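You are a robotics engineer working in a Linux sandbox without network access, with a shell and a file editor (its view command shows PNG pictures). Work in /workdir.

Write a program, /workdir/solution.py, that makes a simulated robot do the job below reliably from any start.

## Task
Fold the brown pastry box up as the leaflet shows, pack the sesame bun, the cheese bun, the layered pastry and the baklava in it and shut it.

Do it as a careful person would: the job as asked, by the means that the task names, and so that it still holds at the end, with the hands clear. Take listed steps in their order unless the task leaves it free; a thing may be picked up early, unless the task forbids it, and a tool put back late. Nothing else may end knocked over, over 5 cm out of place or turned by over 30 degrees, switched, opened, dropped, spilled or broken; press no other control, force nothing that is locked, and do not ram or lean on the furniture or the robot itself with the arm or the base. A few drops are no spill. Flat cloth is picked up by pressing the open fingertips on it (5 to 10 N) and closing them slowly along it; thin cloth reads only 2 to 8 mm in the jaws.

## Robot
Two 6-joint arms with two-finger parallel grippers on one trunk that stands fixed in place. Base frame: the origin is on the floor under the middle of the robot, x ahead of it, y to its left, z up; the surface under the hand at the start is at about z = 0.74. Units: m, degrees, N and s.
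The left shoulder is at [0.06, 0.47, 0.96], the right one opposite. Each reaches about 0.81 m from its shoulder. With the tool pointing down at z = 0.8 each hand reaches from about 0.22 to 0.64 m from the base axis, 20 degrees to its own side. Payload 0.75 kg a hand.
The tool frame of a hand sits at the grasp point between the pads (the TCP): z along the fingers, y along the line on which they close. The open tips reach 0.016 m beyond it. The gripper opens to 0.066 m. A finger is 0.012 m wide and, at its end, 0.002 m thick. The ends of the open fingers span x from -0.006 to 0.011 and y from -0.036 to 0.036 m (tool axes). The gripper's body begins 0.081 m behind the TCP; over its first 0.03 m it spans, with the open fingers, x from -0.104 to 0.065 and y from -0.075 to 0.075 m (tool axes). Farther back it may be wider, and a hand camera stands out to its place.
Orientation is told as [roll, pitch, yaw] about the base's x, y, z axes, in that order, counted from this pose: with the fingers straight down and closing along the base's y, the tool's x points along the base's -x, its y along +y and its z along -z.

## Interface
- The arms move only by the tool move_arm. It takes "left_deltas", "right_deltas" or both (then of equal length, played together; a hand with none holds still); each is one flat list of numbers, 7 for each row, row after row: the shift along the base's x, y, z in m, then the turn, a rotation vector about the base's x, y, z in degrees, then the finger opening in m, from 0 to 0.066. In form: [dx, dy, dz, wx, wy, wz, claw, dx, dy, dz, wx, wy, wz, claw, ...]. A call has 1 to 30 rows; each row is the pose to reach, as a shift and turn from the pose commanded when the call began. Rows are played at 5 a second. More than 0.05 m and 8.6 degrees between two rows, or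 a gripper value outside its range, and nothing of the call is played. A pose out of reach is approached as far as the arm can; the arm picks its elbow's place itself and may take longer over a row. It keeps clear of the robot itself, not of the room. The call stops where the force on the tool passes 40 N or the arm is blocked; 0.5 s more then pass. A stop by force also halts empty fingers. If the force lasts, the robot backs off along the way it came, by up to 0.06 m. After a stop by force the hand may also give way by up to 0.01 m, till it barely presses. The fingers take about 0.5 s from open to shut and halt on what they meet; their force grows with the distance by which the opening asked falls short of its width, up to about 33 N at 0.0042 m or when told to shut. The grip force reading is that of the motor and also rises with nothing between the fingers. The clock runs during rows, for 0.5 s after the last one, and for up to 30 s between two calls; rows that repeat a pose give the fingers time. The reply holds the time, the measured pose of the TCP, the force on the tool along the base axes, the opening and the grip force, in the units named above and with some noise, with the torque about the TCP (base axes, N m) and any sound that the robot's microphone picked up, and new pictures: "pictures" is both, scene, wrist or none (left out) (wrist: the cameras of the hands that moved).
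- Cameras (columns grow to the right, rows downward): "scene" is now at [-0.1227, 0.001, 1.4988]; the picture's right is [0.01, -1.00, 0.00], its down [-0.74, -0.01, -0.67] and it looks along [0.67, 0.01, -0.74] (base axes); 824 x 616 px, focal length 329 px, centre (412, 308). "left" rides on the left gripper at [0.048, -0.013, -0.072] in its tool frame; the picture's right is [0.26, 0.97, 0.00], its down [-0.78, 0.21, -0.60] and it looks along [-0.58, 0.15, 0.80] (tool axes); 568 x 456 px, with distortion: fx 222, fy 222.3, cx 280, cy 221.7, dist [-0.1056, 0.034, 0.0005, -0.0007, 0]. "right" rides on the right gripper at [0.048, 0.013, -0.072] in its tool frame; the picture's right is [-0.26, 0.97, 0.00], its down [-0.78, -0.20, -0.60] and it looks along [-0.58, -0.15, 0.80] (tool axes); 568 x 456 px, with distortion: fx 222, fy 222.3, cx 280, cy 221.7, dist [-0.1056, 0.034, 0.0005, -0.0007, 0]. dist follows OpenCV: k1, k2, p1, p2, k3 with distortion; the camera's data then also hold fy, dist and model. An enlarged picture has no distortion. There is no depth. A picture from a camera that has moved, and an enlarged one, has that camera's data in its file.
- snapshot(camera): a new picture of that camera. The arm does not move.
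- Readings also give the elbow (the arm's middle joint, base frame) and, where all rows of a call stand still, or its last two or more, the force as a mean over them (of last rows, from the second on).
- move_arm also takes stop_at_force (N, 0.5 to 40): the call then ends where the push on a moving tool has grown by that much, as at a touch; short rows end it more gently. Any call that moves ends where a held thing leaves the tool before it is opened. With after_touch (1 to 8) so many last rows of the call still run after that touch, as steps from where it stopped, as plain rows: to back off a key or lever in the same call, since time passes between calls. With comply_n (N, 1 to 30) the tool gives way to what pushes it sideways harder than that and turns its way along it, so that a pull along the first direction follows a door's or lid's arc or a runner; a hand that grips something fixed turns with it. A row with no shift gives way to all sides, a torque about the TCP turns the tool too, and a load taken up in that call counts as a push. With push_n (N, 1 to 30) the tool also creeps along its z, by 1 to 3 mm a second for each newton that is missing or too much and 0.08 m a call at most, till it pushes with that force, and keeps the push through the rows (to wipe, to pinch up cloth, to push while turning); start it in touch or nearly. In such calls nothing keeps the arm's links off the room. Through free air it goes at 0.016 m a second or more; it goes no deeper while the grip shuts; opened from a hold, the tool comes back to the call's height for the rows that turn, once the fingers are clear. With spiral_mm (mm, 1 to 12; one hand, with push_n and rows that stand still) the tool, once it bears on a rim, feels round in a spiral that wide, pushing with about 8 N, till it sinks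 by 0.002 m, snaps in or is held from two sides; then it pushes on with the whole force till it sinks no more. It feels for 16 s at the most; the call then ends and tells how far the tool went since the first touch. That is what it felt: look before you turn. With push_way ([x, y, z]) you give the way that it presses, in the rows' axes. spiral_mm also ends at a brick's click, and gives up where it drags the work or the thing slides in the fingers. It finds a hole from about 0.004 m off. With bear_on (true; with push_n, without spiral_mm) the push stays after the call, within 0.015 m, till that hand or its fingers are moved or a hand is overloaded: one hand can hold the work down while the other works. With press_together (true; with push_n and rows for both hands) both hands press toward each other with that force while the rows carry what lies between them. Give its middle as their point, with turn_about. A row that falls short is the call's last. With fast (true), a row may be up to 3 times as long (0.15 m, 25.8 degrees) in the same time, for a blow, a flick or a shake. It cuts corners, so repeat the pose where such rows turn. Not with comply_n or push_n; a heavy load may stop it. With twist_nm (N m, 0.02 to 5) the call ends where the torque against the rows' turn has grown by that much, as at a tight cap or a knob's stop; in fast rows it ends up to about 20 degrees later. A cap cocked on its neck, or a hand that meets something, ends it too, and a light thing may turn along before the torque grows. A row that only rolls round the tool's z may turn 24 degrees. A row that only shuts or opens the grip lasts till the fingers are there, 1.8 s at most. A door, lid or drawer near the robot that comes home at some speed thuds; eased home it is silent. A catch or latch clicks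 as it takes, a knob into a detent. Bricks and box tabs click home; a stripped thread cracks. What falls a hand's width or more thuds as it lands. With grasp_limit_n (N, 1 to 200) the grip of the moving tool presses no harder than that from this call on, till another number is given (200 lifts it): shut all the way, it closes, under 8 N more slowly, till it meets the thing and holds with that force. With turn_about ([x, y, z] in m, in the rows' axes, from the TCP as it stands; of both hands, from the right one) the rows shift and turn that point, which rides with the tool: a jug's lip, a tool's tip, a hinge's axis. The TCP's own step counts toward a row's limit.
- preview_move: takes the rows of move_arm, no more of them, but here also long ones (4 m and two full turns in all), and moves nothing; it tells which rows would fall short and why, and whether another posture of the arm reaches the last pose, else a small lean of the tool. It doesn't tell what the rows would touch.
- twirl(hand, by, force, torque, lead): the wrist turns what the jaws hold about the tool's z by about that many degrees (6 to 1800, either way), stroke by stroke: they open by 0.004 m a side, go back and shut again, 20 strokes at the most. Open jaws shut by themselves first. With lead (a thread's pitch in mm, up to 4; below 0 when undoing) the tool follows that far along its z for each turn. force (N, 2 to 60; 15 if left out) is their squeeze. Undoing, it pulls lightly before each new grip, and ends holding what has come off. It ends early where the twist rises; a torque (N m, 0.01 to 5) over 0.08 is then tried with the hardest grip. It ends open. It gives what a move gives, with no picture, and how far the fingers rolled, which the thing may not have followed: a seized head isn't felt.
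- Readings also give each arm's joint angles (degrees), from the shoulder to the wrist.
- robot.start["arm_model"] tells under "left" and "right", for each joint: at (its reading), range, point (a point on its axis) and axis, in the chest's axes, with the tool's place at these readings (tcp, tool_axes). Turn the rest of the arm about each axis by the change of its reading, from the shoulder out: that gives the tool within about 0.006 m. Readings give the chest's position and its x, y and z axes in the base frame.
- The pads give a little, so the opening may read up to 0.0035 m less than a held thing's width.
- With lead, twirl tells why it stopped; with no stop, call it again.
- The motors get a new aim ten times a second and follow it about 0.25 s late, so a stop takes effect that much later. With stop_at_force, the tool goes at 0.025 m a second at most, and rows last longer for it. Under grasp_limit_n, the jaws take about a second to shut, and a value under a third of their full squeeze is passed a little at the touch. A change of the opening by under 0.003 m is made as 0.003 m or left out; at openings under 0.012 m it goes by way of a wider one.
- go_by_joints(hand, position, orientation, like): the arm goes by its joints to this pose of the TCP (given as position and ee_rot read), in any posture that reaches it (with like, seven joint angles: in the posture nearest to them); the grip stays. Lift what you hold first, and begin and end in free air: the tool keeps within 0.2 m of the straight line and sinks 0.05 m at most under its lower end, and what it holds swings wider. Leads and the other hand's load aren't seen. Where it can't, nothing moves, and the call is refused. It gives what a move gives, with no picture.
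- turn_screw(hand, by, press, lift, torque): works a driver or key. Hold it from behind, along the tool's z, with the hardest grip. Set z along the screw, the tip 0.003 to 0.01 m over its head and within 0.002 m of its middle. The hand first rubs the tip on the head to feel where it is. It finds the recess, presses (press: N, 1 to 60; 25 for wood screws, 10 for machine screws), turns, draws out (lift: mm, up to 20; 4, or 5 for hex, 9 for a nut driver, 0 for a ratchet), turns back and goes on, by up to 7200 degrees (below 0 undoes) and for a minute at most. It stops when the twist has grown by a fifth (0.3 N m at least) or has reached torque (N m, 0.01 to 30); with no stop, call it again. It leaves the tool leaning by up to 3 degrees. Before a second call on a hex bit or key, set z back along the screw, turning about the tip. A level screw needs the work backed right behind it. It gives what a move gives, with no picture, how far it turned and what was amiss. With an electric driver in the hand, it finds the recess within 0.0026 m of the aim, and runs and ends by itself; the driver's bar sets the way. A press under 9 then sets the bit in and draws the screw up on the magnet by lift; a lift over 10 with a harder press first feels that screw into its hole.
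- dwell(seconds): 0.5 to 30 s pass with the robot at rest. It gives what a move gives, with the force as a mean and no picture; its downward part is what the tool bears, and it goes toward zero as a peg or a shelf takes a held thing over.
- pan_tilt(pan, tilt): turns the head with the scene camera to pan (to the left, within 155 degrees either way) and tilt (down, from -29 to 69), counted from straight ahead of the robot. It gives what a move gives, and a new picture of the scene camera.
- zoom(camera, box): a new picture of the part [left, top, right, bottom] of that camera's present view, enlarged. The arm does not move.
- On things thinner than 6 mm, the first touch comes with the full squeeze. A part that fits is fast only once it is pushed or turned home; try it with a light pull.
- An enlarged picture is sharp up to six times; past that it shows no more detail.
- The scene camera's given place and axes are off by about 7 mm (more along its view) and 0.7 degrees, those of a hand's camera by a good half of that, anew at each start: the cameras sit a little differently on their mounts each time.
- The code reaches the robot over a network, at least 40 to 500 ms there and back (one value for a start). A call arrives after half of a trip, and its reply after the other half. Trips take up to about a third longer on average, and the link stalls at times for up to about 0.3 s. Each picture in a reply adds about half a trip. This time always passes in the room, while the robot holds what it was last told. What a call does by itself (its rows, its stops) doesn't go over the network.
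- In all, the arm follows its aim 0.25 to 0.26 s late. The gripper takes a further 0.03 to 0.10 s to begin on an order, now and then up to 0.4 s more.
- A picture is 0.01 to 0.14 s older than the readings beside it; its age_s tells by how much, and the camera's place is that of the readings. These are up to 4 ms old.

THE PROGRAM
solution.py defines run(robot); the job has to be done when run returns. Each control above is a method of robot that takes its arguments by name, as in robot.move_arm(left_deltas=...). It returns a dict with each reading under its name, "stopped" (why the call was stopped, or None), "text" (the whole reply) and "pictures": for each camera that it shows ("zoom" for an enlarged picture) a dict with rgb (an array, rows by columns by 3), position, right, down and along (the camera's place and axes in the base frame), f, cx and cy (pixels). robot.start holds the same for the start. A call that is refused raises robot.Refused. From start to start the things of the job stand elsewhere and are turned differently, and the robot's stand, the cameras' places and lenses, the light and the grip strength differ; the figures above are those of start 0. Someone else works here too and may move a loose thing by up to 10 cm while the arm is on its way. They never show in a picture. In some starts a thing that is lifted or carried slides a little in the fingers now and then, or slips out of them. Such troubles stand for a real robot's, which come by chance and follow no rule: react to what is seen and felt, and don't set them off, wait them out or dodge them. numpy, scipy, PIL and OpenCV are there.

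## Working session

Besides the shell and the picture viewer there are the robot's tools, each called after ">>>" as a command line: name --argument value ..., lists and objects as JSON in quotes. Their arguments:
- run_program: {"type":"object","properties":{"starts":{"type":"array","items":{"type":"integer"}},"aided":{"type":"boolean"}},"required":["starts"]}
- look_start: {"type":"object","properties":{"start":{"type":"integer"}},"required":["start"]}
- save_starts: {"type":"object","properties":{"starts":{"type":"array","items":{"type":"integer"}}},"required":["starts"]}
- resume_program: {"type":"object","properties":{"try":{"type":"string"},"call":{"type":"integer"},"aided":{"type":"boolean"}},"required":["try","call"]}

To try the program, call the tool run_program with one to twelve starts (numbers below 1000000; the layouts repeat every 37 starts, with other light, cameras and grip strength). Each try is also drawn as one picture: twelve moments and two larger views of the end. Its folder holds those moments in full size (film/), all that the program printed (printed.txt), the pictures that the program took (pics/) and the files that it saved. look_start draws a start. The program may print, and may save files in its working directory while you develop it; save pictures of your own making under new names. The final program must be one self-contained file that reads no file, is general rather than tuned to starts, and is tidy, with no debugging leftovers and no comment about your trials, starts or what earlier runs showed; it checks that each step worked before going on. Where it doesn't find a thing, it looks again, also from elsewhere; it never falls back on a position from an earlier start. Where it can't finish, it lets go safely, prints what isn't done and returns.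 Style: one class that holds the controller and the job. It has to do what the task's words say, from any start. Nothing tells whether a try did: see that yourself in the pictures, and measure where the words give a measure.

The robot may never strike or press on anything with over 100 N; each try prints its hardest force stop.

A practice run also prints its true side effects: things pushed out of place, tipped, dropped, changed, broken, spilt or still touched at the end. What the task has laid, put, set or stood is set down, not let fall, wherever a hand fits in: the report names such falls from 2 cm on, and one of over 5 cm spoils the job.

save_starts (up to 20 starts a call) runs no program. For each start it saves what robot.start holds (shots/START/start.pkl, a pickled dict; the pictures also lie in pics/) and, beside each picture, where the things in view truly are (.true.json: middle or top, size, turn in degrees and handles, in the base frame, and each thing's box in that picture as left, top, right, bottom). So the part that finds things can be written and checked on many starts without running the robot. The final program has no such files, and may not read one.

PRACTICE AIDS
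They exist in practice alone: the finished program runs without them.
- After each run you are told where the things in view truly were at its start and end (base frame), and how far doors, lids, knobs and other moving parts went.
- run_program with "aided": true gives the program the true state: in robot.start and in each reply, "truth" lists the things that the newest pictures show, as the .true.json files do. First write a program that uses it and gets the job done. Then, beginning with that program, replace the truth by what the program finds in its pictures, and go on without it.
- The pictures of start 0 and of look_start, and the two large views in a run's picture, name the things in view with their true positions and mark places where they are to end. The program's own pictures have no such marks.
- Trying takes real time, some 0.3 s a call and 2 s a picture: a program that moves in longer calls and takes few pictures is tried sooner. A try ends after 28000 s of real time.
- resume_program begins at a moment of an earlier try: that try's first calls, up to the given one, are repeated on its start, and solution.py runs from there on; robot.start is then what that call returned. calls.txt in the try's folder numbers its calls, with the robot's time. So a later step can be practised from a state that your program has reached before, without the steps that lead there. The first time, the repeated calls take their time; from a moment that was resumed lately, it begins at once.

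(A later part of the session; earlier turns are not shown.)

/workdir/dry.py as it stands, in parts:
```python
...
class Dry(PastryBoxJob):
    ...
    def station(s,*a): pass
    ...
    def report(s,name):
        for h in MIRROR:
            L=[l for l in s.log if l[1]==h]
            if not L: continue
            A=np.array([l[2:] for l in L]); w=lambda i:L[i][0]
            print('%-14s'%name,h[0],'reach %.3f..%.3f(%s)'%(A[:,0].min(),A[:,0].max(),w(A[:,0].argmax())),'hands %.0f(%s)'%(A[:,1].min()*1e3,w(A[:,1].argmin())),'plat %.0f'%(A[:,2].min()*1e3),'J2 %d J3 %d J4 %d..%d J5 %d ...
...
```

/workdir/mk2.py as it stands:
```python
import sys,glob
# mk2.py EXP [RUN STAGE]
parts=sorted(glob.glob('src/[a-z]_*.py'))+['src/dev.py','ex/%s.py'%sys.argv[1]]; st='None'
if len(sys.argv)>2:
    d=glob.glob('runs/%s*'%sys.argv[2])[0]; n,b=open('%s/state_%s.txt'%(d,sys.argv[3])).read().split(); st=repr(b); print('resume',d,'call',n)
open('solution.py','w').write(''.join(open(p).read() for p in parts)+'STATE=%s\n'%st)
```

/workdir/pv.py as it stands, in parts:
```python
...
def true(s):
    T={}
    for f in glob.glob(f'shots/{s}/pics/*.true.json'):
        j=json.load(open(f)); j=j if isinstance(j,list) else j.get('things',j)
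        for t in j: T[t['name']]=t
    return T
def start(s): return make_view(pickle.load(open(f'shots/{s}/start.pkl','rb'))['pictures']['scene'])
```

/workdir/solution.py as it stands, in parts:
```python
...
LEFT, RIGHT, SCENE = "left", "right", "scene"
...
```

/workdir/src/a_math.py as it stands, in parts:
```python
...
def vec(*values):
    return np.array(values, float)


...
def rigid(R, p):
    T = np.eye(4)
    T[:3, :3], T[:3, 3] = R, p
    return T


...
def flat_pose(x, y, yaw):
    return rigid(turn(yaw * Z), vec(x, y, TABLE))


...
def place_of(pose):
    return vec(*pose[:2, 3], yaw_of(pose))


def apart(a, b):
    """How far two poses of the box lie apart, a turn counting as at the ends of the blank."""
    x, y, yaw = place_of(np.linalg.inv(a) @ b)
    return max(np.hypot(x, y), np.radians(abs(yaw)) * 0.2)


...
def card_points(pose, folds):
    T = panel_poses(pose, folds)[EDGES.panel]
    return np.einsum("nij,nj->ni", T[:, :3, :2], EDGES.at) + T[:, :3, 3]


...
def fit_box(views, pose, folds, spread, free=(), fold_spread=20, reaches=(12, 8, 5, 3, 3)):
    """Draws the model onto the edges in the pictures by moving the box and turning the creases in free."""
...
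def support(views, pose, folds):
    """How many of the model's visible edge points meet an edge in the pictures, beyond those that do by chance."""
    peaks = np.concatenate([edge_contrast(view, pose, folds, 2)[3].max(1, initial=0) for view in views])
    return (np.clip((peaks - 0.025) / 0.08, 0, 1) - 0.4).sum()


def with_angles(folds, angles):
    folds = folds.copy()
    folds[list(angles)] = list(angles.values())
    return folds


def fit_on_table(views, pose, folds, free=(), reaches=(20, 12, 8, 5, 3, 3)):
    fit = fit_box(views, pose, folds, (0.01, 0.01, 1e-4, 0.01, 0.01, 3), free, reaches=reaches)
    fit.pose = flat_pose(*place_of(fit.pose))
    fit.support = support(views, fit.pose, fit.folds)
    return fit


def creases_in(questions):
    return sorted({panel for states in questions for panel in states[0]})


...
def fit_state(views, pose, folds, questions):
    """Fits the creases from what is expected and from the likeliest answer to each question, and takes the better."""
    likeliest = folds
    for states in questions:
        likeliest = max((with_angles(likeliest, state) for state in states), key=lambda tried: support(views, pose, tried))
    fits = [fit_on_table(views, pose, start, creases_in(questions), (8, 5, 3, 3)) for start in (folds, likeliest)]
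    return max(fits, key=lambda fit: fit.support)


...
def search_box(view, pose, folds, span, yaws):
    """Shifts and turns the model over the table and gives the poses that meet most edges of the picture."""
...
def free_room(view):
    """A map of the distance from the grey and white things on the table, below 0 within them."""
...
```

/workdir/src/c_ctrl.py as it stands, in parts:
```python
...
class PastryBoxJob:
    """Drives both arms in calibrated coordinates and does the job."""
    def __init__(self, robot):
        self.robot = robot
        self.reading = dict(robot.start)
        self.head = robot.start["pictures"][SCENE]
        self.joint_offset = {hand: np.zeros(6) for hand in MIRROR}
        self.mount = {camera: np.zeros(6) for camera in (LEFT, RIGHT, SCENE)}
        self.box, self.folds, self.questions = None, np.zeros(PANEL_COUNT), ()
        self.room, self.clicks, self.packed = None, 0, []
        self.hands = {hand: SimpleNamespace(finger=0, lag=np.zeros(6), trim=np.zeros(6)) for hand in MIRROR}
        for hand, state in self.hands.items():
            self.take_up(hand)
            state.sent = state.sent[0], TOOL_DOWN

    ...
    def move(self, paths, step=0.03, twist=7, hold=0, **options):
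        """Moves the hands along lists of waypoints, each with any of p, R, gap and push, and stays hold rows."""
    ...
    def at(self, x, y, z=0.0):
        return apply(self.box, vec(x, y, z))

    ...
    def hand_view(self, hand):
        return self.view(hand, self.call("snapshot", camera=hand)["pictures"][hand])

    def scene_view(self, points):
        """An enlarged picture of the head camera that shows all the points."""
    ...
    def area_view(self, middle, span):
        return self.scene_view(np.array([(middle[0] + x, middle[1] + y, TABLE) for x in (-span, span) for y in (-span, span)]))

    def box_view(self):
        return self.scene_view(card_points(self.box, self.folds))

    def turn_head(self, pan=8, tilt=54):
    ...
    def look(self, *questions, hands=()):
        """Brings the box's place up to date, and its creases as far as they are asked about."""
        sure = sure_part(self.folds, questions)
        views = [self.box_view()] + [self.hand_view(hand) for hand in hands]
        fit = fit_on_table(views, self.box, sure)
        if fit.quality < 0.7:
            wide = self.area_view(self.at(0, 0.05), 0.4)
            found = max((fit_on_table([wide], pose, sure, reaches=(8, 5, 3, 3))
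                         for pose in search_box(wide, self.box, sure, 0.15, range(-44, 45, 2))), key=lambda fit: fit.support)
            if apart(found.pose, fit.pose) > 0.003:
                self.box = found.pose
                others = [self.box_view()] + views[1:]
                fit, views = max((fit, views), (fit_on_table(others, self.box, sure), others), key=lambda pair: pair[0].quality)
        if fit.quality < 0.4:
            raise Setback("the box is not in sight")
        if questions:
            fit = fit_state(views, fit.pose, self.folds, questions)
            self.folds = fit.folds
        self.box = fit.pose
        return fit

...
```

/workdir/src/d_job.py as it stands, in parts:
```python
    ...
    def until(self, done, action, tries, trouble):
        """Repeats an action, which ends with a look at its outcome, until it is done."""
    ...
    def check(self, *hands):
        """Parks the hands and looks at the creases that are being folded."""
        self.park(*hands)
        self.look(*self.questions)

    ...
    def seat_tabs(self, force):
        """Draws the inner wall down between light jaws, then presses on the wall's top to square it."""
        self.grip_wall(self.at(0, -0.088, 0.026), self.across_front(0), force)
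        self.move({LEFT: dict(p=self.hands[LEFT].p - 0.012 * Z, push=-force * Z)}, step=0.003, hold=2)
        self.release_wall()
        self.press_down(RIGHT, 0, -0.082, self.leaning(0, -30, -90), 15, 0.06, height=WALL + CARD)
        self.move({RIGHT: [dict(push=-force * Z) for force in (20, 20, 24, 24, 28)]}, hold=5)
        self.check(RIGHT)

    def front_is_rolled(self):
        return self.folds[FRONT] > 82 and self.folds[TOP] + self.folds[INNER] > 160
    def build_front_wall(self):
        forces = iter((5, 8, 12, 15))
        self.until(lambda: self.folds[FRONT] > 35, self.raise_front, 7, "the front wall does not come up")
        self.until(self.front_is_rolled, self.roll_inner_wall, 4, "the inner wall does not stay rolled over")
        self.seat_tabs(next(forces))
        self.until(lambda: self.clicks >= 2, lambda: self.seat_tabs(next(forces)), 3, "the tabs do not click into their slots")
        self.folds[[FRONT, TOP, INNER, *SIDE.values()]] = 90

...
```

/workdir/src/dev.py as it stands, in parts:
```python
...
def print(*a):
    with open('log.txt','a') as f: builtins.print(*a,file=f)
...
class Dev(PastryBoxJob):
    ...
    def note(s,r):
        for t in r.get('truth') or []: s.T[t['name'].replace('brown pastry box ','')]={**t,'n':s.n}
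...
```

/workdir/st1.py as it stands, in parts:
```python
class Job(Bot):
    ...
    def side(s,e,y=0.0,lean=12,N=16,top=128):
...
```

View /workdir/m.png

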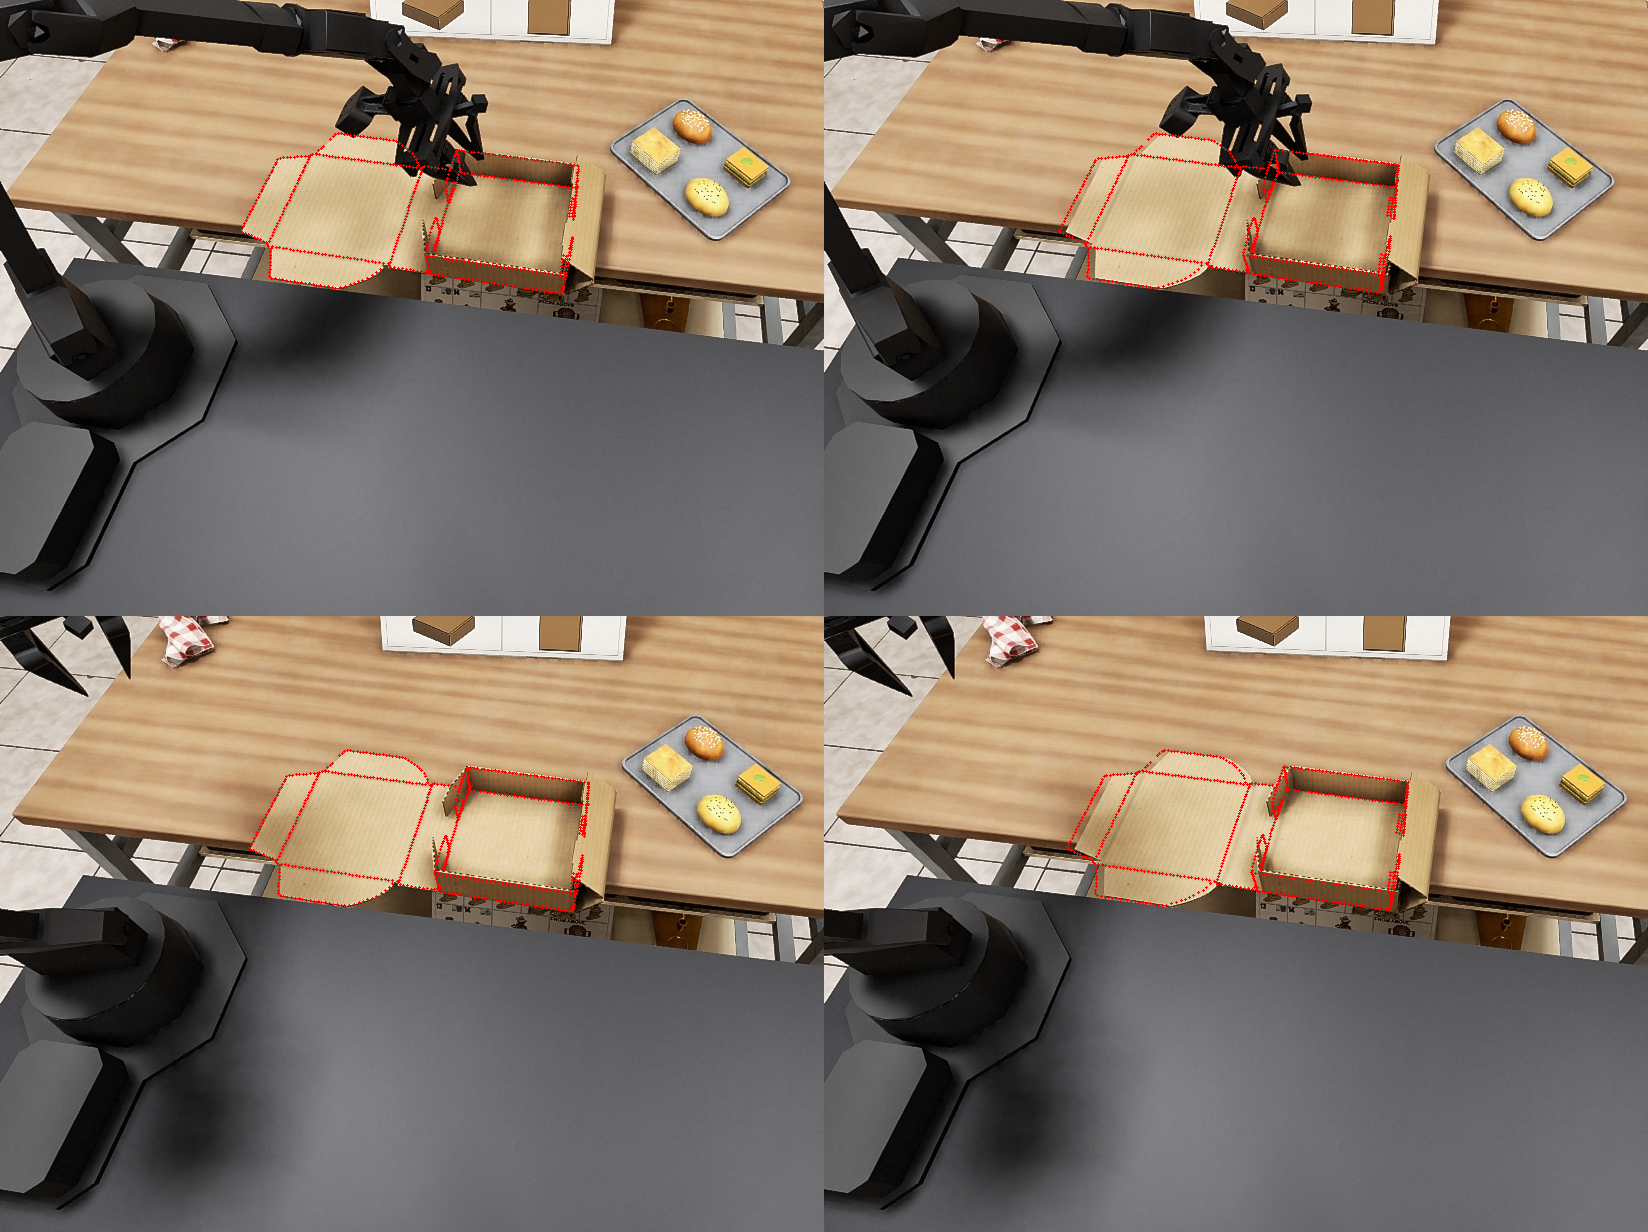

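```bash
cd /workdir && python3 - <<'E'
import re
p='src/a_math.py'; s=open(p).read()
s=s.replace('''def fit_on_table(views, pose, folds, free=(), reaches=(20, 12, 8, 5, 3, 3)):
    fit = fit_box(views, pose, folds, (0.01, 0.01, 1e-4, 0.01, 0.01, 3), free, reaches=reaches)
    fit.pose = flat_pose(*place_of(fit.pose))
    fit.support = support(views, fit.pose, fit.folds)
    return fit
''','''def fit_on_table(views, pose, folds, free=(), reaches=(8, 5, 3, 3)):
    fit = fit_box(views, pose, folds, (0.01, 0.01, 1e-4, 0.01, 0.01, 3), free, reaches=reaches)
    fit.pose = flat_pose(*place_of(fit.pose))
    return fit


def fit_place(views, pose, folds):
    """The card has so many parallel edges that the fit is also tried a little to each side."""
    fit = fit_on_table(views, pose, folds, reaches=(20, 12, 8, 5, 3, 3))
    others = [fit_on_table(views, fit.pose @ rigid(np.eye(3), 0.008 * way), folds) for way in (X, -X, Y, -Y)]
    return max([fit] + others, key=lambda fit: fit.hits)
''')
s=s.replace('''    fits = [fit_on_table(views, pose, start, creases_in(questions), (8, 5, 3, 3)) for start in (folds, likeliest)]
    return max(fits, key=lambda fit: fit.support)''','''    fits = [fit_on_table(views, pose, start, creases_in(questions)) for start in (folds, likeliest)]
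    return max(fits, key=lambda fit: support(views, fit.pose, fit.folds))''')
open(p,'w').write(s)
p='src/c_ctrl.py'; s=open(p).read()
s=s.replace('''    def box_view(self):
        return self.scene_view(card_points(self.box, self.folds))
''','''    def box_view(self, questions=()):
        states = [{}] + [states[k] for states in questions for k in (0, len(states) // 2, -1)]
        return self.scene_view(np.vstack([card_points(self.box, with_angles(self.folds, state)) for state in states]))
''')
a=s.index('        views = [self.box_view()] + [self.hand_view(hand) for hand in hands]'); b=s.index('        if fit.quality < 0.4:')
s=s[:a]+'''        views = [self.box_view(questions)] + [self.hand_view(hand) for hand in hands]
        fit = fit_place(views, self.box, sure)
        if fit.quality < 0.7:
            wide = self.area_view(self.at(0, 0.05), 0.4)
            found = max((fit_on_table([wide], pose, sure) for pose in search_box(wide, self.box, sure, 0.15, range(-44, 45, 2))),
                        key=lambda fit: fit.hits)
            if apart(found.pose, fit.pose) > 0.003:
                self.box = found.pose
                others = [self.box_view(questions)] + views[1:]
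                fit, views = max((fit, views), (fit_place(others, self.box, sure), others), key=lambda pair: pair[0].quality)
'''+s[b:]
open(p,'w').write(s)
E
cat hm.py pv.py t26.py
```

```text
# dev: offline hand model + clearance checks
import glob,numpy as np
from scipy.spatial import cKDTree
exec(''.join(open(p).read() for p in sorted(glob.glob('src/[a-z]_*.py'))))
np.set_printoptions(precision=1,suppress=True,linewidth=200)
def blk(x,y,z,h=0.006):
    g=np.stack(np.meshgrid(*[np.linspace(a,b,max(2,int((b-a)/h)+1)) for a,b in (x,y,z)],indexing='ij'),-1)
    m=np.ones(g.shape[:3],bool); m[1:-1,1:-1,1:-1]=False; return g[m]
BODY=np.vstack([blk((-.033,.033),(-.075,.075),(-.125,-.097)),blk((-.035,.035),(-.035,.035),(-.24,-.125)),blk((-.104,-.06),(-.023,.023),(-.16,-.105)),blk((-.06,-.03),(-.02,.02),(-.175,-.15)),blk((.04,.065),(-.022,.022),(-.11,-.088))])
def fingers(gap):
    out=[]
    for d in np.arange(0,.097,.004):
        w=min(.005+d*.3,.028); t=min(.002+d*.42,.024)
        for s in (1,-1):
            out+= [(x,s*(gap/2+y),-d) for x in np.linspace(-w,w,2+int(w/.003)) for y in (0,t)]
    return np.array(out)
def cloud(p,R,gap,finger=0,body=False):
    pts=BODY if body else np.vstack([BODY,fingers(gap)])
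    return p+(pts-[0,finger*gap/2,0])@R.T
def dist(a,b): return cKDTree(a).query(b)[0].min()
def job(x=.36,y=.17,yaw=0):
    b=PastryBoxJob.__new__(PastryBoxJob); b.box=flat_pose(x,y,yaw); b.folds=np.zeros(15); b.joint_offset={h:np.zeros(6) for h in MIRROR}
    b.hands={h:SimpleNamespace(finger=0) for h in MIRROR}; return b
def card(b,folds=None,only=None):
    P=panel_poses(b.box,b.folds if folds is None else folds); g=np.stack(np.meshgrid(np.arange(-.14,.14,.003),np.arange(-.21,.37,.003)),-1).reshape(-1,2); l=panel_at(g)
    return np.vstack([apply(P[i],np.c_[g[l==i],np.zeros((l==i).sum())]) for i in (only or range(15))])
def qq(b,h,p,R,gap=0):
    q=b.posture(h,p,R,gap); return None if q is None else np.round(np.degrees(q)).astype(int)
from hm import *
import json,pickle
def load(path):
    j=json.load(open(path.replace('.png','.json'))); j=dict(j); j['rgb']=cv2.imread(path)[...,::-1].copy()
    for k,a in (('f','focal'),('f','fx')):
        if k not in j and a in j: j[k]=j[a]
    return make_view(j)
def kept(v):
    w=make_view(dict(rgb=cv2.imdecode(v['png'],1),position=v['pose'][:3,3],right=v['pose'][:3,0],down=v['pose'][:3,1],along=v['pose'][:3,2],f=v['focal'][0],fy=v['focal'][1],cx=v['centre'][0]+.5,cy=v['centre'][1]+.5,dist=v['lens'])); return w
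def true(s):
    T={}
    for f in glob.glob(f'shots/{s}/pics/*.true.json'):
        j=json.load(open(f)); j=j if isinstance(j,list) else j.get('things',j)
        for t in j: T[t['name']]=t
    return T
def start(s): return make_view(pickle.load(open(f'shots/{s}/start.pkl','rb'))['pictures']['scene'])
from pv import *
ims=[]
for s in range(20):
    v=start(s); T=true(s); r=free_room(v); b=job(); b.room=r
    B=T['brown pastry box']
    out=[]
    for name,folds,a in (('far',{},((0.355, 0.33, 0.37), (0.17, 0.16, 0.205), [vec(0.16, 0, 0)])),('near',{7:94},((0.405, 0.395, 0.415), (0.17, 0.15, 0.205))),
        ('ears',{7:94,8:94},((0.395, 0.355, 0.4), (0.175, 0.17, 0.215), [vec(0.13, 0, 0)])),('front',{7:92,8:92,11:88,12:88,13:88,14:88},((0.35, 0.33, 0.36), (0.16, 0.15, 0.185))),
        ('pack',{7:92,8:92,11:88,12:88,13:88,14:88,1:90,2:90,3:90,4:30,5:15,9:90,10:90,6:80},((0.35, 0.33, 0.36), (0.1, 0.08, 0.115)))):
        b.folds=with_angles(np.zeros(15),folds) if folds else np.zeros(15); p=b.station(*a); out.append('%s %.3f %.3f c%.0f'%(name,p[0],p[1],1e3*b.crowding(p,a[2] if len(a)>2 else ())))
    print(s,' | '.join(out))
    xs,ys=np.arange(.24,.85,.004),np.arange(-.5,.75,.004); im=top_view(v,v.rgb,xs,ys).copy(); im[(r.distance<0)&(r.distance>-.008)]=(255,0,0); ims.append(im[::-1,::-1,::-1])
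cv2.imwrite('m.png',np.vstack([np.hstack(ims[i:i+4]) for i in range(0,20,4)]))
```

```bash
cd /workdir && cat > t31.py <<'E'
from pv import *
import dry as D
class Dr(D.Dry):
    bring_to=PastryBoxJob.bring_to; station=PastryBoxJob.station
    def press_down(s,h,x,y,R,*a,**k):
        s.note.append('%s(%.2f,%.2f)'%(h[0],*s.at(x,y)[:2])); PastryBoxJob.press_down(s,h,x,y,R,*a,**k)
    def drag(s,g):
        s.note.append('|'); PastryBoxJob.drag(s,g)
for n in range(20):
    B=true(n)['brown pastry box']; b=Dr((*B['centre'][:2],B['yaw'])); b.room=free_room(start(n)); b.note=[]
    g=b.station((0.355, 0.33, 0.37), (0.17, 0.16, 0.205), [vec(0.16, 0, 0)])
    try: b.bring_to(g)
    except Setback as e: print('SETBACK',e)
    print(n,B['centre'][:2],B['yaw'],'->',g[:2]*1e3,' '.join(b.note)); b.report('   ')
E
python3 t31.py
```

```text
0 [0.399, 0.134] 0.0 -> [355. 170.] | l(0.36,0.31) r(0.36,-0.03)
               l reach 0.273..0.374(travel:804) hands 191(drag:1111) plat 55 J2 -16 J3 137 J4 0..0 J5 25..81 J6 38..71
               r reach 0.390..0.550(lift:819) hands 191(drag:1111) plat 59 J2 -17 J3 111 J4 0..0 J5 60..85 J6 -50..42
1 [0.452, 0.129] -12.0 -> [355. 170.] | l(0.45,0.31) r(0.38,-0.03)
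               l reach 0.256..0.433(travel:804) hands 189(drag:1111) plat 42 J2 -15 J3 141 J4 0..0 J5 23..83 J6 35..58
               r reach 0.391..0.555(travel:804) hands 189(drag:1111) plat 55 J2 -17 J3 110 J4 0..0 J5 61..86 J6 -49..54
2 [0.34, 0.149] -10.0 -> [355. 170.] | l(0.36,0.33) r(0.36,-0.02)
               l reach 0.305..0.373(travel:804) hands 198(drag:1111) plat 93 J2 -16 J3 130 J4 0..0 J5 28..81 J6 36..59
               r reach 0.389..0.593(lift:819) hands 197(hover:1048) plat 109 J2 -17 J3 111 J4 0..0 J5 57..85 J6 -49..45
3 [0.373, 0.034] -3.0 -> [355. 170.] | l(0.36,0.21) r(0.36,-0.13) | l(0.36,0.32) r(0.36,-0.02)
               l reach 0.302..0.405(travel:804) hands 171(travel:804) plat 82 J2 -16 J3 131 J4 0..0 J5 28..83 J6 38..81
               r reach 0.383..0.573(lift:819) hands 189(drag:1111) plat 103 J2 -17 J3 112 J4 0..0 J5 47..84 J6 -49..40
4 [0.313, 0.151] -29.0 -> [355. 170.] | l(0.37,0.33) r(0.28,-0.02)
               l reach 0.273..0.374(travel:804) hands 210(drag:1111) plat 57 J2 -16 J3 137 J4 0..0 J5 25..81 J6 33..40
               r reach 0.383..0.593(drag:1111) hands 209(hover:1048) plat 29 J2 -18 J3 112 J4 0..0 J5 47..85 J6 -49..72
5 [0.357, 0.152] 4.0 -> [355. 170.] | l(0.36,0.33) r(0.36,-0.02)
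               l reach 0.331..0.373(travel:804) hands 199(drag:1111) plat 104 J2 -16 J3 125 J4 0..0 J5 31..81 J6 38..73
               r reach 0.393..0.564(lift:819) hands 196(press_down:1062) plat 95 J2 -16 J3 110 J4 0..0 J5 63..86 J6 -49..35
6 [0.328, 0.223] 7.0 -> [350. 185.] | l(0.36,0.41) r(0.36,0.06)
               l reach 0.307..0.384(lift:819) hands 219(drag:1111) plat 102 J2 -17 J3 130 J4 0..0 J5 29..81 J6 37..69
               r reach 0.397..0.580(travel:804) hands 218(press_down:1062) plat 104 J2 -15 J3 109 J4 0..0 J5 50..85 J6 -49..32
7 [0.502, 0.209] 5.0 -> [355. 170.] | l(0.45,0.38) r(0.48,0.04) | l(0.36,0.36) r(0.36,0.01)
               l reach 0.285..0.408(travel:804) hands 193(drag:1111) plat 63 J2 -15 J3 135 J4 0..0 J5 26..82 J6 37..72
               r reach 0.399..0.581(travel:804) hands 193(press_down:1062) plat 58 J2 -15 J3 109 J4 -5..2 J5 25..84 J6 -50..40
8 [0.357, 0.08] -9.0 -> [355. 170.] | l(0.36,0.26) r(0.36,-0.09)
               l reach 0.285..0.379(travel:804) hands 193(drag:1111) plat 76 J2 -16 J3 135 J4 0..0 J5 26..82 J6 37..70
               r reach 0.386..0.593(lift:819) hands 192(press_down:1062) plat 112 J2 -17 J3 112 J4 0..0 J5 52..85 J6 -49..44
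9 [0.442, 0.266] 16.0 -> [350. 170.] | l(0.36,0.43) r(0.45,0.09) | l(0.36,0.37) r(0.36,0.02)
               l reach 0.284..0.369(travel:804) hands 196(drag:1111) plat 60 J2 -17 J3 135 J4 0..0 J5 26..81 J6 37..85
               r reach 0.388..0.583(travel:804) hands 194(press_down:1062) plat 27 J2 -18 J3 111 J4 -19..2 J5 8..85 J6 -53..42
10 [0.405, 0.191] -6.0 -> [355. 170.] | l(0.38,0.37) r(0.36,0.03)
               l reach 0.273..0.374(travel:804) hands 193(lift:819) plat 53 J2 -16 J3 137 J4 0..0 J5 25..81 J6 36..65
               r reach 0.394..0.580(travel:804) hands 193(lift:819) plat 70 J2 -16 J3 110 J4 0..0 J5 56..86 J6 -49..46
11 [0.322, 0.151] 19.0 -> [355. 170.] | l(0.32,0.34) r(0.36,-0.01)
               l reach 0.287..0.399(lift:819) hands 197(drag:1111) plat 57 J2 -18 J3 134 J4 0..0 J5 26..82 J6 38..90
               r reach 0.396..0.559(lift:819) hands 197(drag:1111) plat 84 J2 -15 J3 109 J4 0..0 J5 64..85 J6 -50..20
12 [0.358, 0.095] 25.0 -> [355. 170.] | l(0.33,0.28) r(0.39,-0.07)
               l reach 0.330..0.393(lift:819) hands 199(drag:1111) plat 73 J2 -18 J3 125 J4 0..0 J5 31..83 J6 38..104
               r reach 0.395..0.554(lift:819) hands 199(drag:1111) plat 48 J2 -15 J3 109 J4 0..0 J5 58..85 J6 -50..18
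13 [0.521, 0.216] 9.0 -> [355. 170.] | l(0.45,0.39) r(0.51,0.04) | l(0.36,0.36) r(0.38,0.02)
               l reach 0.264..0.414(travel:804) hands 196(drag:1111) plat 42 J2 -15 J3 139 J4 0..0 J5 24..82 J6 37..74
               r reach 0.388..0.584(travel:804) hands 196(hover:1048) plat 46 J2 -18 J3 111 J4 -13..3 J5 15..85 J6 -53..40
14 [0.384, 0.146] 28.0 -> [355. 170.] | l(0.35,0.33) r(0.43,-0.02)
               l reach 0.320..0.392(lift:819) hands 201(drag:1111) plat 89 J2 -18 J3 127 J4 0..0 J5 30..83 J6 38..98
               r reach 0.402..0.586(travel:804) hands 201(drag:1111) plat 38 J2 -14 J3 108 J4 0..0 J5 58..86 J6 -51..16
15 [0.415, 0.09] 30.0 -> [355. 170.] | l(0.36,0.26) r(0.46,-0.08)
               l reach 0.348..0.377(travel:804) hands 196(drag:1111) plat 97 J2 -18 J3 121 J4 0..0 J5 33..83 J6 39..109
               r reach 0.399..0.576(travel:804) hands 196(drag:1111) plat 32 J2 -15 J3 108 J4 0..0 J5 61..86 J6 -51..15
16 [0.282, 0.054] 11.0 -> [330. 165.] | l(0.30,0.24) r(0.36,-0.10)
               l reach 0.331..0.375(travel:804) hands 195(drag:1111) plat 46 J2 -18 J3 125 J4 0..0 J5 31..83 J6 38..98
               r reach 0.387..0.582(lift:819) hands 193(press_down:1062) plat 112 J2 -16 J3 111 J4 0..0 J5 51..84 J6 -49..25
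17 [0.344, 0.017] -29.0 -> [355. 170.] | l(0.40,0.19) r(0.31,-0.16) | l(0.36,0.31) r(0.36,-0.04)
               l reach 0.296..0.447(travel:804) hands 174(travel:804) plat 70 J2 -16 J3 132 J4 0..0 J5 27..83 J6 35..64
               r reach 0.379..0.595(lift:819) hands 192(press_down:1062) plat 59 J2 -18 J3 113 J4 0..0 J5 40..88 J6 -49..64
18 [0.267, 0.122] -8.0 -> [355. 170.] | l(0.35,0.29) r(0.30,-0.05)
               l reach 0.338..0.392(lift:819) hands 195(drag:1111) plat 97 J2 -17 J3 123 J4 0..0 J5 32..82 J6 37..68
               r reach 0.384..0.596(drag:1111) hands 195(drag:1111) plat 46 J2 -18 J3 112 J4 0..0 J5 45..85 J6 -49..48
19 [0.419, 0.117] 35.0 -> [355. 170.] | l(0.35,0.29) r(0.48,-0.04) | l(0.36,0.34) r(0.36,-0.00)
               l reach 0.326..0.376(travel:804) hands 191(travel:804) plat 94 J2 -18 J3 126 J4 0..0 J5 31..83 J6 38..111
               r reach 0.401..0.584(travel:804) hands 195(press_down:1062) plat 37 J2 -14 J3 108 J4 -1..0 J5 49..85 J6 -52..35
```

```bash
cd /workdir && python3 - <<'E'
p='src/d_job.py'; s=open(p).read()
s=s.replace('''        self.move({RIGHT: [dict(push=-force * Z) for force in (20, 20, 24, 24, 28)]}, hold=5)
        self.check(RIGHT)
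''','''        self.move({RIGHT: [dict(push=-force * Z) for force in (20, 20, 24, 24, 28)]}, hold=5)
        self.check(RIGHT)
        self.locked = self.clicks >= 2
''')
s=s.replace('''        self.seat_tabs(next(forces))
        self.until(lambda: self.clicks >= 2, lambda: self.seat_tabs(next(forces)), 3, "the tabs do not click into their slots")
''','''        self.until(lambda: self.locked, lambda: self.seat_tabs(next(forces)), 4, "the tabs do not click into their slots")
''')
open(p,'w').write(s)
p='src/c_ctrl.py'; s=open(p).read()
s=s.replace("self.room, self.clicks, self.packed = None, 0, []","self.room, self.clicks, self.locked, self.packed = None, 0, False, []")
open(p,'w').write(s)
E
python3 mk2.py full && python3 -c "import ast;ast.parse(open('/workdir/solution.py').read())"
```

```text
(no output)
```

>>> run_program --starts '[1,7,16,19]' --aided true

```text
start 1: the program ran to its end; ended at 703 s after 304 calls; force stops 0; side effects: none; picture: runs/072_start1/film.png
truly, at the start (base frame, m): brown pastry box middle [0.452, 0.129, 0.741], turned -12.0 degrees; sesame bun middle [0.425, -0.237, 0.759], turned -153.0 degrees; brown pastry box inside top [0.452, 0.131, 0.743], turned -12.0 degrees; cheese bun middle [0.399, -0.367, 0.759], turned -153.0 degrees; layered pastry middle [0.352, -0.274, 0.757], turned -153.0 degrees; baklava middle [0.472, -0.33, 0.756], turned -153.0 degrees; brown pastry box left front ear middle [0.317, 0.038, 0.741], turned to -0.0 degrees (shut 90.0, open 0.0); brown pastry box front wall middle [0.427, 0.013, 0.741], turned to -0.0 degrees (shut 90.0, open 0.0); brown pastry box wall top middle [0.421, -0.016, 0.741], turned to -0.0 degrees (shut 90.0, open 0.0); brown pastry box inner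 wall middle [0.415, -0.045, 0.741], turned to -0.0 degrees (shut 90.0, open 0.0); brown pastry box left side middle [0.341, 0.153, 0.741], turned to 0.0 degrees (shut 90.0, open 0.0); pastry pan middle [0.412, -0.302, 0.744], turned -153.0 degrees; brown pastry box right front ear middle [0.538, -0.01, 0.741], turned to -0.0 degrees (shut 90.0, open 0.0); brown pastry box right side middle [0.562, 0.105, 0.741], turned to 0.0 degrees (shut 90.0, open 0.0); brown pastry box left back ear middle [0.366, 0.268, 0.741], turned to 0.0 degrees (shut 90.0, open 0.0); brown pastry box back wall middle [0.477, 0.245, 0.741], turned to -0.0 degrees (shut 90.0, open 0.0)
truly, at the end (base frame, m): brown pastry box middle [0.36, 0.134, 0.742], turned 0.0 degrees; sesame bun middle [0.425, -0.237, 0.759], turned -153.0 degrees; brown pastry box inside top [0.36, 0.135, 0.743], turned 0.0 degrees; cheese bun middle [0.399, -0.367, 0.759], turned -153.0 degrees; layered pastry middle [0.352, -0.274, 0.757], turned -153.0 degrees; baklava middle [0.472, -0.33, 0.756], turned -153.0 degrees; brown pastry box lid flap middle [0.359, 0.473, 0.742], turned to 0.0 degrees (shut 90.0, open 0.0); brown pastry box left lid wing middle [0.257, 0.368, 0.742], turned to 0.1 degrees (shut 90.0, open 0.0); brown pastry box lid middle [0.36, 0.365, 0.741], turned to 0.2 degrees (shut 90.0, open 0.0); brown pastry box right lid wing middle [0.462, 0.369, 0.742], turned to 0.1 degrees (shut 90.0, open 0.0); pastry pan middle [0.412, -0.302, 0.744], turned -153.0 degrees; brown pastry box left back ear middle [0.304, 0.224, 0.767], turned to 85.4 degrees (shut 90.0, open 0.0); brown pastry box back wall middle [0.36, 0.252, 0.742], turned to -0.2 degrees (shut 90.0, open 0.0); brown pastry box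 right back ear middle [0.418, 0.224, 0.768], turned to 86.0 degrees (shut 90.0, open 0.0)
truly, parts that move: brown pastry box left front ear turns from 90 (shut) to 0 (open) degrees: -0 at the start, -78.9 to 152.2 on the way, 82.5 at the end; brown pastry box front wall turns from 90 (shut) to 0 (open) degrees: -0 at the start, -1.4 to 2.1 on the way, 0.4 at the end; brown pastry box wall top turns from 90 (shut) to 0 (open) degrees: -0 at the start, -0.2 to 11.5 on the way, 1.1 at the end; brown pastry box inner wall turns from 90 (shut) to 0 (open) degrees: -0 at the start, -0.1 to 129.3 on the way, 65.9 at the end; brown pastry box left side turns from 90 (shut) to 0 (open) degrees: 0 at the start, 0 to 161.6 on the way, 91.9 at the end; brown pastry box right front ear turns from 90 (shut) to 0 (open) degrees: -0 at the start, -78.9 to 151.1 on the way, 83.6 at the end; brown pastry box right side turns from 90 (shut) to 0 (open) degrees: 0 at the start, 0 to 161.6 on the way, 89.6 at the end; brown pastry box left back ear turns from 90 (shut) to 0 (open) degrees: 0 at the start, -78.9 to 153.4 on the way, 85.4 at the end

start 7: the program ran to its end; ended at 1006 s after 388 calls; force stops 0; side effects: none; picture: runs/072_start7/film.png
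truly, at the start (base frame, m): brown pastry box middle [0.502, 0.209, 0.741], turned 5.0 degrees; sesame bun middle [0.556, -0.139, 0.759], turned 137.0 degrees; brown pastry box inside top [0.502, 0.211, 0.743], turned 5.0 degrees; cheese bun middle [0.425, -0.159, 0.759], turned 137.0 degrees; layered pastry middle [0.496, -0.083, 0.757], turned 137.0 degrees; baklava middle [0.484, -0.215, 0.756], turned 137.0 degrees; brown pastry box left front ear middle [0.401, 0.082, 0.741], turned to -0.0 degrees (shut 90.0, open 0.0); brown pastry box left side middle [0.39, 0.199, 0.741], turned to 0.0 degrees (shut 90.0, open 0.0); brown pastry box front wall middle [0.514, 0.092, 0.741], turned to -0.0 degrees (shut 90.0, open 0.0); brown pastry box wall top middle [0.517, 0.062, 0.741], turned to -0.0 degrees (shut 90.0, open 0.0); brown pastry box inner wall middle [0.519, 0.033, 0.741], turned to -0.0 degrees (shut 90.0, open 0.0); brown pastry box left back ear middle [0.379, 0.316, 0.741], turned to 0.0 degrees (shut 90.0, open 0.0); pastry pan middle [0.49, -0.149, 0.744], turned 137.0 degrees; brown pastry box back wall middle [0.491, 0.327, 0.741], turned to -0.0 degrees (shut 90.0, open 0.0); brown pastry box right front ear middle [0.626, 0.103, 0.741], turned to -0.0 degrees (shut 90.0, open 0.0); brown pastry box right side middle [0.615, 0.22, 0.741], turned to 0.0 degrees (shut 90.0, open 0.0)
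truly, at the end (base frame, m): brown pastry box middle [0.351, 0.101, 0.741], turned 0.0 degrees; brown pastry box inside top [0.351, 0.102, 0.743], turned 0.0 degrees; brown pastry box back wall middle [0.351, 0.193, 0.768], turned to 87.7 degrees (shut 90.0, open 0.0); brown pastry box left back ear middle [0.293, 0.189, 0.768], turned to 89.5 degrees (shut 90.0, open 0.0)
truly, parts that move: brown pastry box left front ear turns from 90 (shut) to 0 (open) degrees: -0 at the start, -77.6 to 154.2 on the way, 89.6 at the end; brown pastry box left side turns from 90 (shut) to 0 (open) degrees: 0 at the start, 0 to 160.7 on the way, 89.9 at the end; brown pastry box front wall turns from 90 (shut) to 0 (open) degrees: -0 at the start, -1.2 to 90.5 on the way, 89.5 at the end; brown pastry box wall top turns from 90 (shut) to 0 (open) degrees: -0 at the start, -0.4 to 95.1 on the way, 92.1 at the end; brown pastry box inner wall turns from 90 (shut) to 0 (open) degrees: -0 at the start, -0.4 to 109.3 on the way, 87.1 at the end; brown pastry box left back ear turns from 90 (shut) to 0 (open) degrees: 0 at the start, -77.6 to 155 on the way, 89.5 at the end; brown pastry box back wall turns from 90 (shut) to 0 (open) degrees: -0 at the start, -1.2 to 87.7 on the way, 87.7 at the end; brown pastry box right front ear turns from 90 (shut) to 0 (open) degrees: -0 at the start, -78.9 to 153.4 on the way, 89.6 at the end

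start 16: the program ran to its end; ended at 342 s after 156 calls; force stops 2, the hardest at 42 N; side effects: none; picture: runs/072_start16/film.png
truly, at the start (base frame, m): brown pastry box middle [0.282, 0.054, 0.741], turned 11.0 degrees; sesame bun middle [0.353, -0.289, 0.759], turned -114.0 degrees; brown pastry box inside top [0.282, 0.055, 0.743], turned 11.0 degrees; cheese bun middle [0.415, -0.405, 0.759], turned -114.0 degrees; layered pastry middle [0.32, -0.364, 0.757], turned -114.0 degrees; baklava middle [0.448, -0.33, 0.756], turned -114.0 degrees; brown pastry box front wall middle [0.304, -0.063, 0.741], turned to -0.0 degrees (shut 90.0, open 0.0); brown pastry box wall top middle [0.309, -0.092, 0.741], turned to -0.0 degrees (shut 90.0, open 0.0); brown pastry box inner wall middle [0.315, -0.121, 0.741], turned to -0.0 degrees (shut 90.0, open 0.0); brown pastry box left front ear middle [0.192, -0.083, 0.741], turned to -0.0 degrees (shut 90.0, open 0.0); brown pastry box right front ear middle [0.415, -0.041, 0.741], turned to -0.0 degrees (shut 90.0, open 0.0); brown pastry box left side middle [0.171, 0.033, 0.741], turned to 0.0 degrees (shut 90.0, open 0.0); brown pastry box right side middle [0.393, 0.074, 0.741], turned to 0.0 degrees (shut 90.0, open 0.0); brown pastry box back wall middle [0.26, 0.17, 0.741], turned to -0.0 degrees (shut 90.0, open 0.0); pastry pan middle [0.384, -0.347, 0.744], turned -114.0 degrees; brown pastry box left back ear middle [0.149, 0.148, 0.741], turned to 0.0 degrees (shut 90.0, open 0.0)
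truly, at the end (base frame, m): brown pastry box middle [0.39, 0.202, 0.742], turned 1.0 degrees; sesame bun middle [0.353, -0.289, 0.759], turned -114.0 degrees; brown pastry box inside top [0.39, 0.203, 0.743], turned 1.0 degrees; cheese bun middle [0.415, -0.405, 0.759], turned -114.0 degrees; layered pastry middle [0.32, -0.364, 0.757], turned -114.0 degrees; baklava middle [0.448, -0.33, 0.756], turned -114.0 degrees; brown pastry box lid flap middle [0.385, 0.541, 0.742], turned to 0.0 degrees (shut 90.0, open 0.0); brown pastry box left lid wing middle [0.283, 0.435, 0.742], turned to 0.1 degrees (shut 90.0, open 0.0); brown pastry box lid middle [0.386, 0.433, 0.741], turned to 0.0 degrees (shut 90.0, open 0.0); pastry pan middle [0.384, -0.347, 0.744], turned -114.0 degrees; brown pastry box right lid wing middle [0.489, 0.438, 0.742], turned to 0.1 degrees (shut 90.0, open 0.0); brown pastry box left back ear middle [0.275, 0.318, 0.742], turned to 0.1 degrees (shut 90.0, open 0.0); brown pastry box back wall middle [0.388, 0.32, 0.742], turned to -0.0 degrees (shut 90.0, open 0.0); red napkin middle [0.529, 0.625, 0.761], its own corners [[0.513, 0.625, 0.751], [0.618, 0.63, 0.741], [0.481, 0.562, 0.752], [0.424, 0.611, 0.741]], 18% lying open; brown pastry box right back ear middle [0.49, 0.317, 0.768], turned to -30.6 degrees (shut 90.0, open 0.0); brown pastry box left side middle [0.277, 0.2, 0.742], turned to 0.0 degrees (shut 90.0, open 0.0)
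truly, parts that move: brown pastry box front wall turns from 90 (shut) to 0 (open) degrees: -0 at the start, -0 to 0.1 on the way, 0 at the end; brown pastry box wall top turns from 90 (shut) to 0 (open) degrees: -0 at the start, -0.1 to -0 on the way, -0.1 at the end; brown pastry box inner wall turns from 90 (shut) to 0 (open) degrees: -0 at the start, -0 to 0.1 on the way, 0.1 at the end; brown pastry box left front ear turns from 90 (shut) to 0 (open) degrees: -0 at the start, -0 to -0 on the way, 0 at the end; brown pastry box right front ear turns from 90 (shut) to 0 (open) degrees: -0 at the start, -78.9 to -0 on the way, -34.5 at the end; brown pastry box left side turns from 90 (shut) to 0 (open) degrees: 0 at the start, 0 to 0 on the way, 0 at the end; brown pastry box right side turns from 90 (shut) to 0 (open) degrees: 0 at the start, 0 to 161.5 on the way, 88.4 at the end; brown pastry box back wall turns from 90 (shut) to 0 (open) degrees: -0 at the start, -0.2 to -0 on the way, -0 at the end

start 19: the program ran to its end; ended at 600 s after 324 calls; force stops 0; side effects: none; picture: runs/072_start19/film.png
truly, at the start (base frame, m): brown pastry box middle [0.419, 0.117, 0.741], turned 35.0 degrees; sesame bun middle [0.539, -0.251, 0.759], turned 135.0 degrees; brown pastry box inside top [0.418, 0.119, 0.743], turned 35.0 degrees; cheese bun middle [0.407, -0.267, 0.759], turned 135.0 degrees; layered pastry middle [0.481, -0.193, 0.757], turned 135.0 degrees; baklava middle [0.465, -0.325, 0.756], turned 135.0 degrees; brown pastry box left side middle [0.325, 0.053, 0.741], turned to 0.0 degrees (shut 90.0, open 0.0); pastry pan middle [0.473, -0.259, 0.744], turned 135.0 degrees; brown pastry box left front ear middle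 [0.392, -0.044, 0.741], turned to -0.0 degrees (shut 90.0, open 0.0); brown pastry box left back ear middle [0.259, 0.15, 0.741], turned to 0.0 degrees (shut 90.0, open 0.0); brown pastry box front wall middle [0.486, 0.02, 0.741], turned to -0.0 degrees (shut 90.0, open 0.0); brown pastry box back wall middle [0.352, 0.215, 0.741], turned to -0.0 degrees (shut 90.0, open 0.0); brown pastry box wall top middle [0.503, -0.005, 0.741], turned to -0.0 degrees (shut 90.0, open 0.0); brown pastry box inner wall middle [0.519, -0.029, 0.741], turned to -0.0 degrees (shut 90.0, open 0.0); brown pastry box right side middle [0.512, 0.181, 0.741], turned to -0.0 degrees (shut 90.0, open 0.0); brown pastry box right front ear middle [0.578, 0.085, 0.741], turned to -0.0 degrees (shut 90.0, open 0.0)
truly, at the end (base frame, m): brown pastry box middle [0.4, 0.158, 0.742], turned 0.0 degrees; sesame bun middle [0.539, -0.251, 0.759], turned 135.0 degrees; brown pastry box inside top [0.4, 0.16, 0.743], turned 0.0 degrees; cheese bun middle [0.407, -0.267, 0.759], turned 135.0 degrees; layered pastry middle [0.481, -0.193, 0.757], turned 135.0 degrees; baklava middle [0.465, -0.325, 0.756], turned 135.0 degrees; brown pastry box lid flap middle [0.399, 0.498, 0.742], turned to 0.3 degrees (shut 90.0, open 0.0); brown pastry box left lid wing middle [0.297, 0.393, 0.742], turned to 0.3 degrees (shut 90.0, open 0.0); brown pastry box lid middle [0.399, 0.39, 0.741], turned to -0.0 degrees (shut 90.0, open 0.0); brown pastry box right lid wing middle [0.502, 0.393, 0.742], turned to 0.2 degrees (shut 90.0, open 0.0); brown pastry box left back ear middle [0.287, 0.276, 0.742], turned to 0.4 degrees (shut 90.0, open 0.0); brown pastry box back wall middle [0.4, 0.277, 0.741], turned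 to -0.0 degrees (shut 90.0, open 0.0); brown pastry box right back ear middle [0.507, 0.268, 0.768], turned to -43.1 degrees (shut 90.0, open 0.0); pastry pan middle [0.473, -0.259, 0.744], turned 135.0 degrees
truly, parts that move: brown pastry box left side turns from 90 (shut) to 0 (open) degrees: 0 at the start, 0 to 0.1 on the way, 0 at the end; brown pastry box left front ear turns from 90 (shut) to 0 (open) degrees: -0 at the start, -0 to 0.1 on the way, 0 at the end; brown pastry box left back ear turns from 90 (shut) to 0 (open) degrees: 0 at the start, 0 to 0.4 on the way, 0.4 at the end; brown pastry box front wall turns from 90 (shut) to 0 (open) degrees: -0 at the start, -0 to 0.1 on the way, 0.1 at the end; brown pastry box back wall turns from 90 (shut) to 0 (open) degrees: -0 at the start, -0 to 0.1 on the way, -0 at the end; brown pastry box wall top turns from 90 (shut) to 0 (open) degrees: -0 at the start, -0.1 to 0.1 on the way, -0.1 at the end; brown pastry box inner wall turns from 90 (shut) to 0 (open) degrees: -0 at the start, -0 to 0.1 on the way, 0 at the end; brown pastry box right side turns from 90 (shut) to 0 (open) degrees: -0 at the start, -0 to 161.5 on the way, 89.1 at the end
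```

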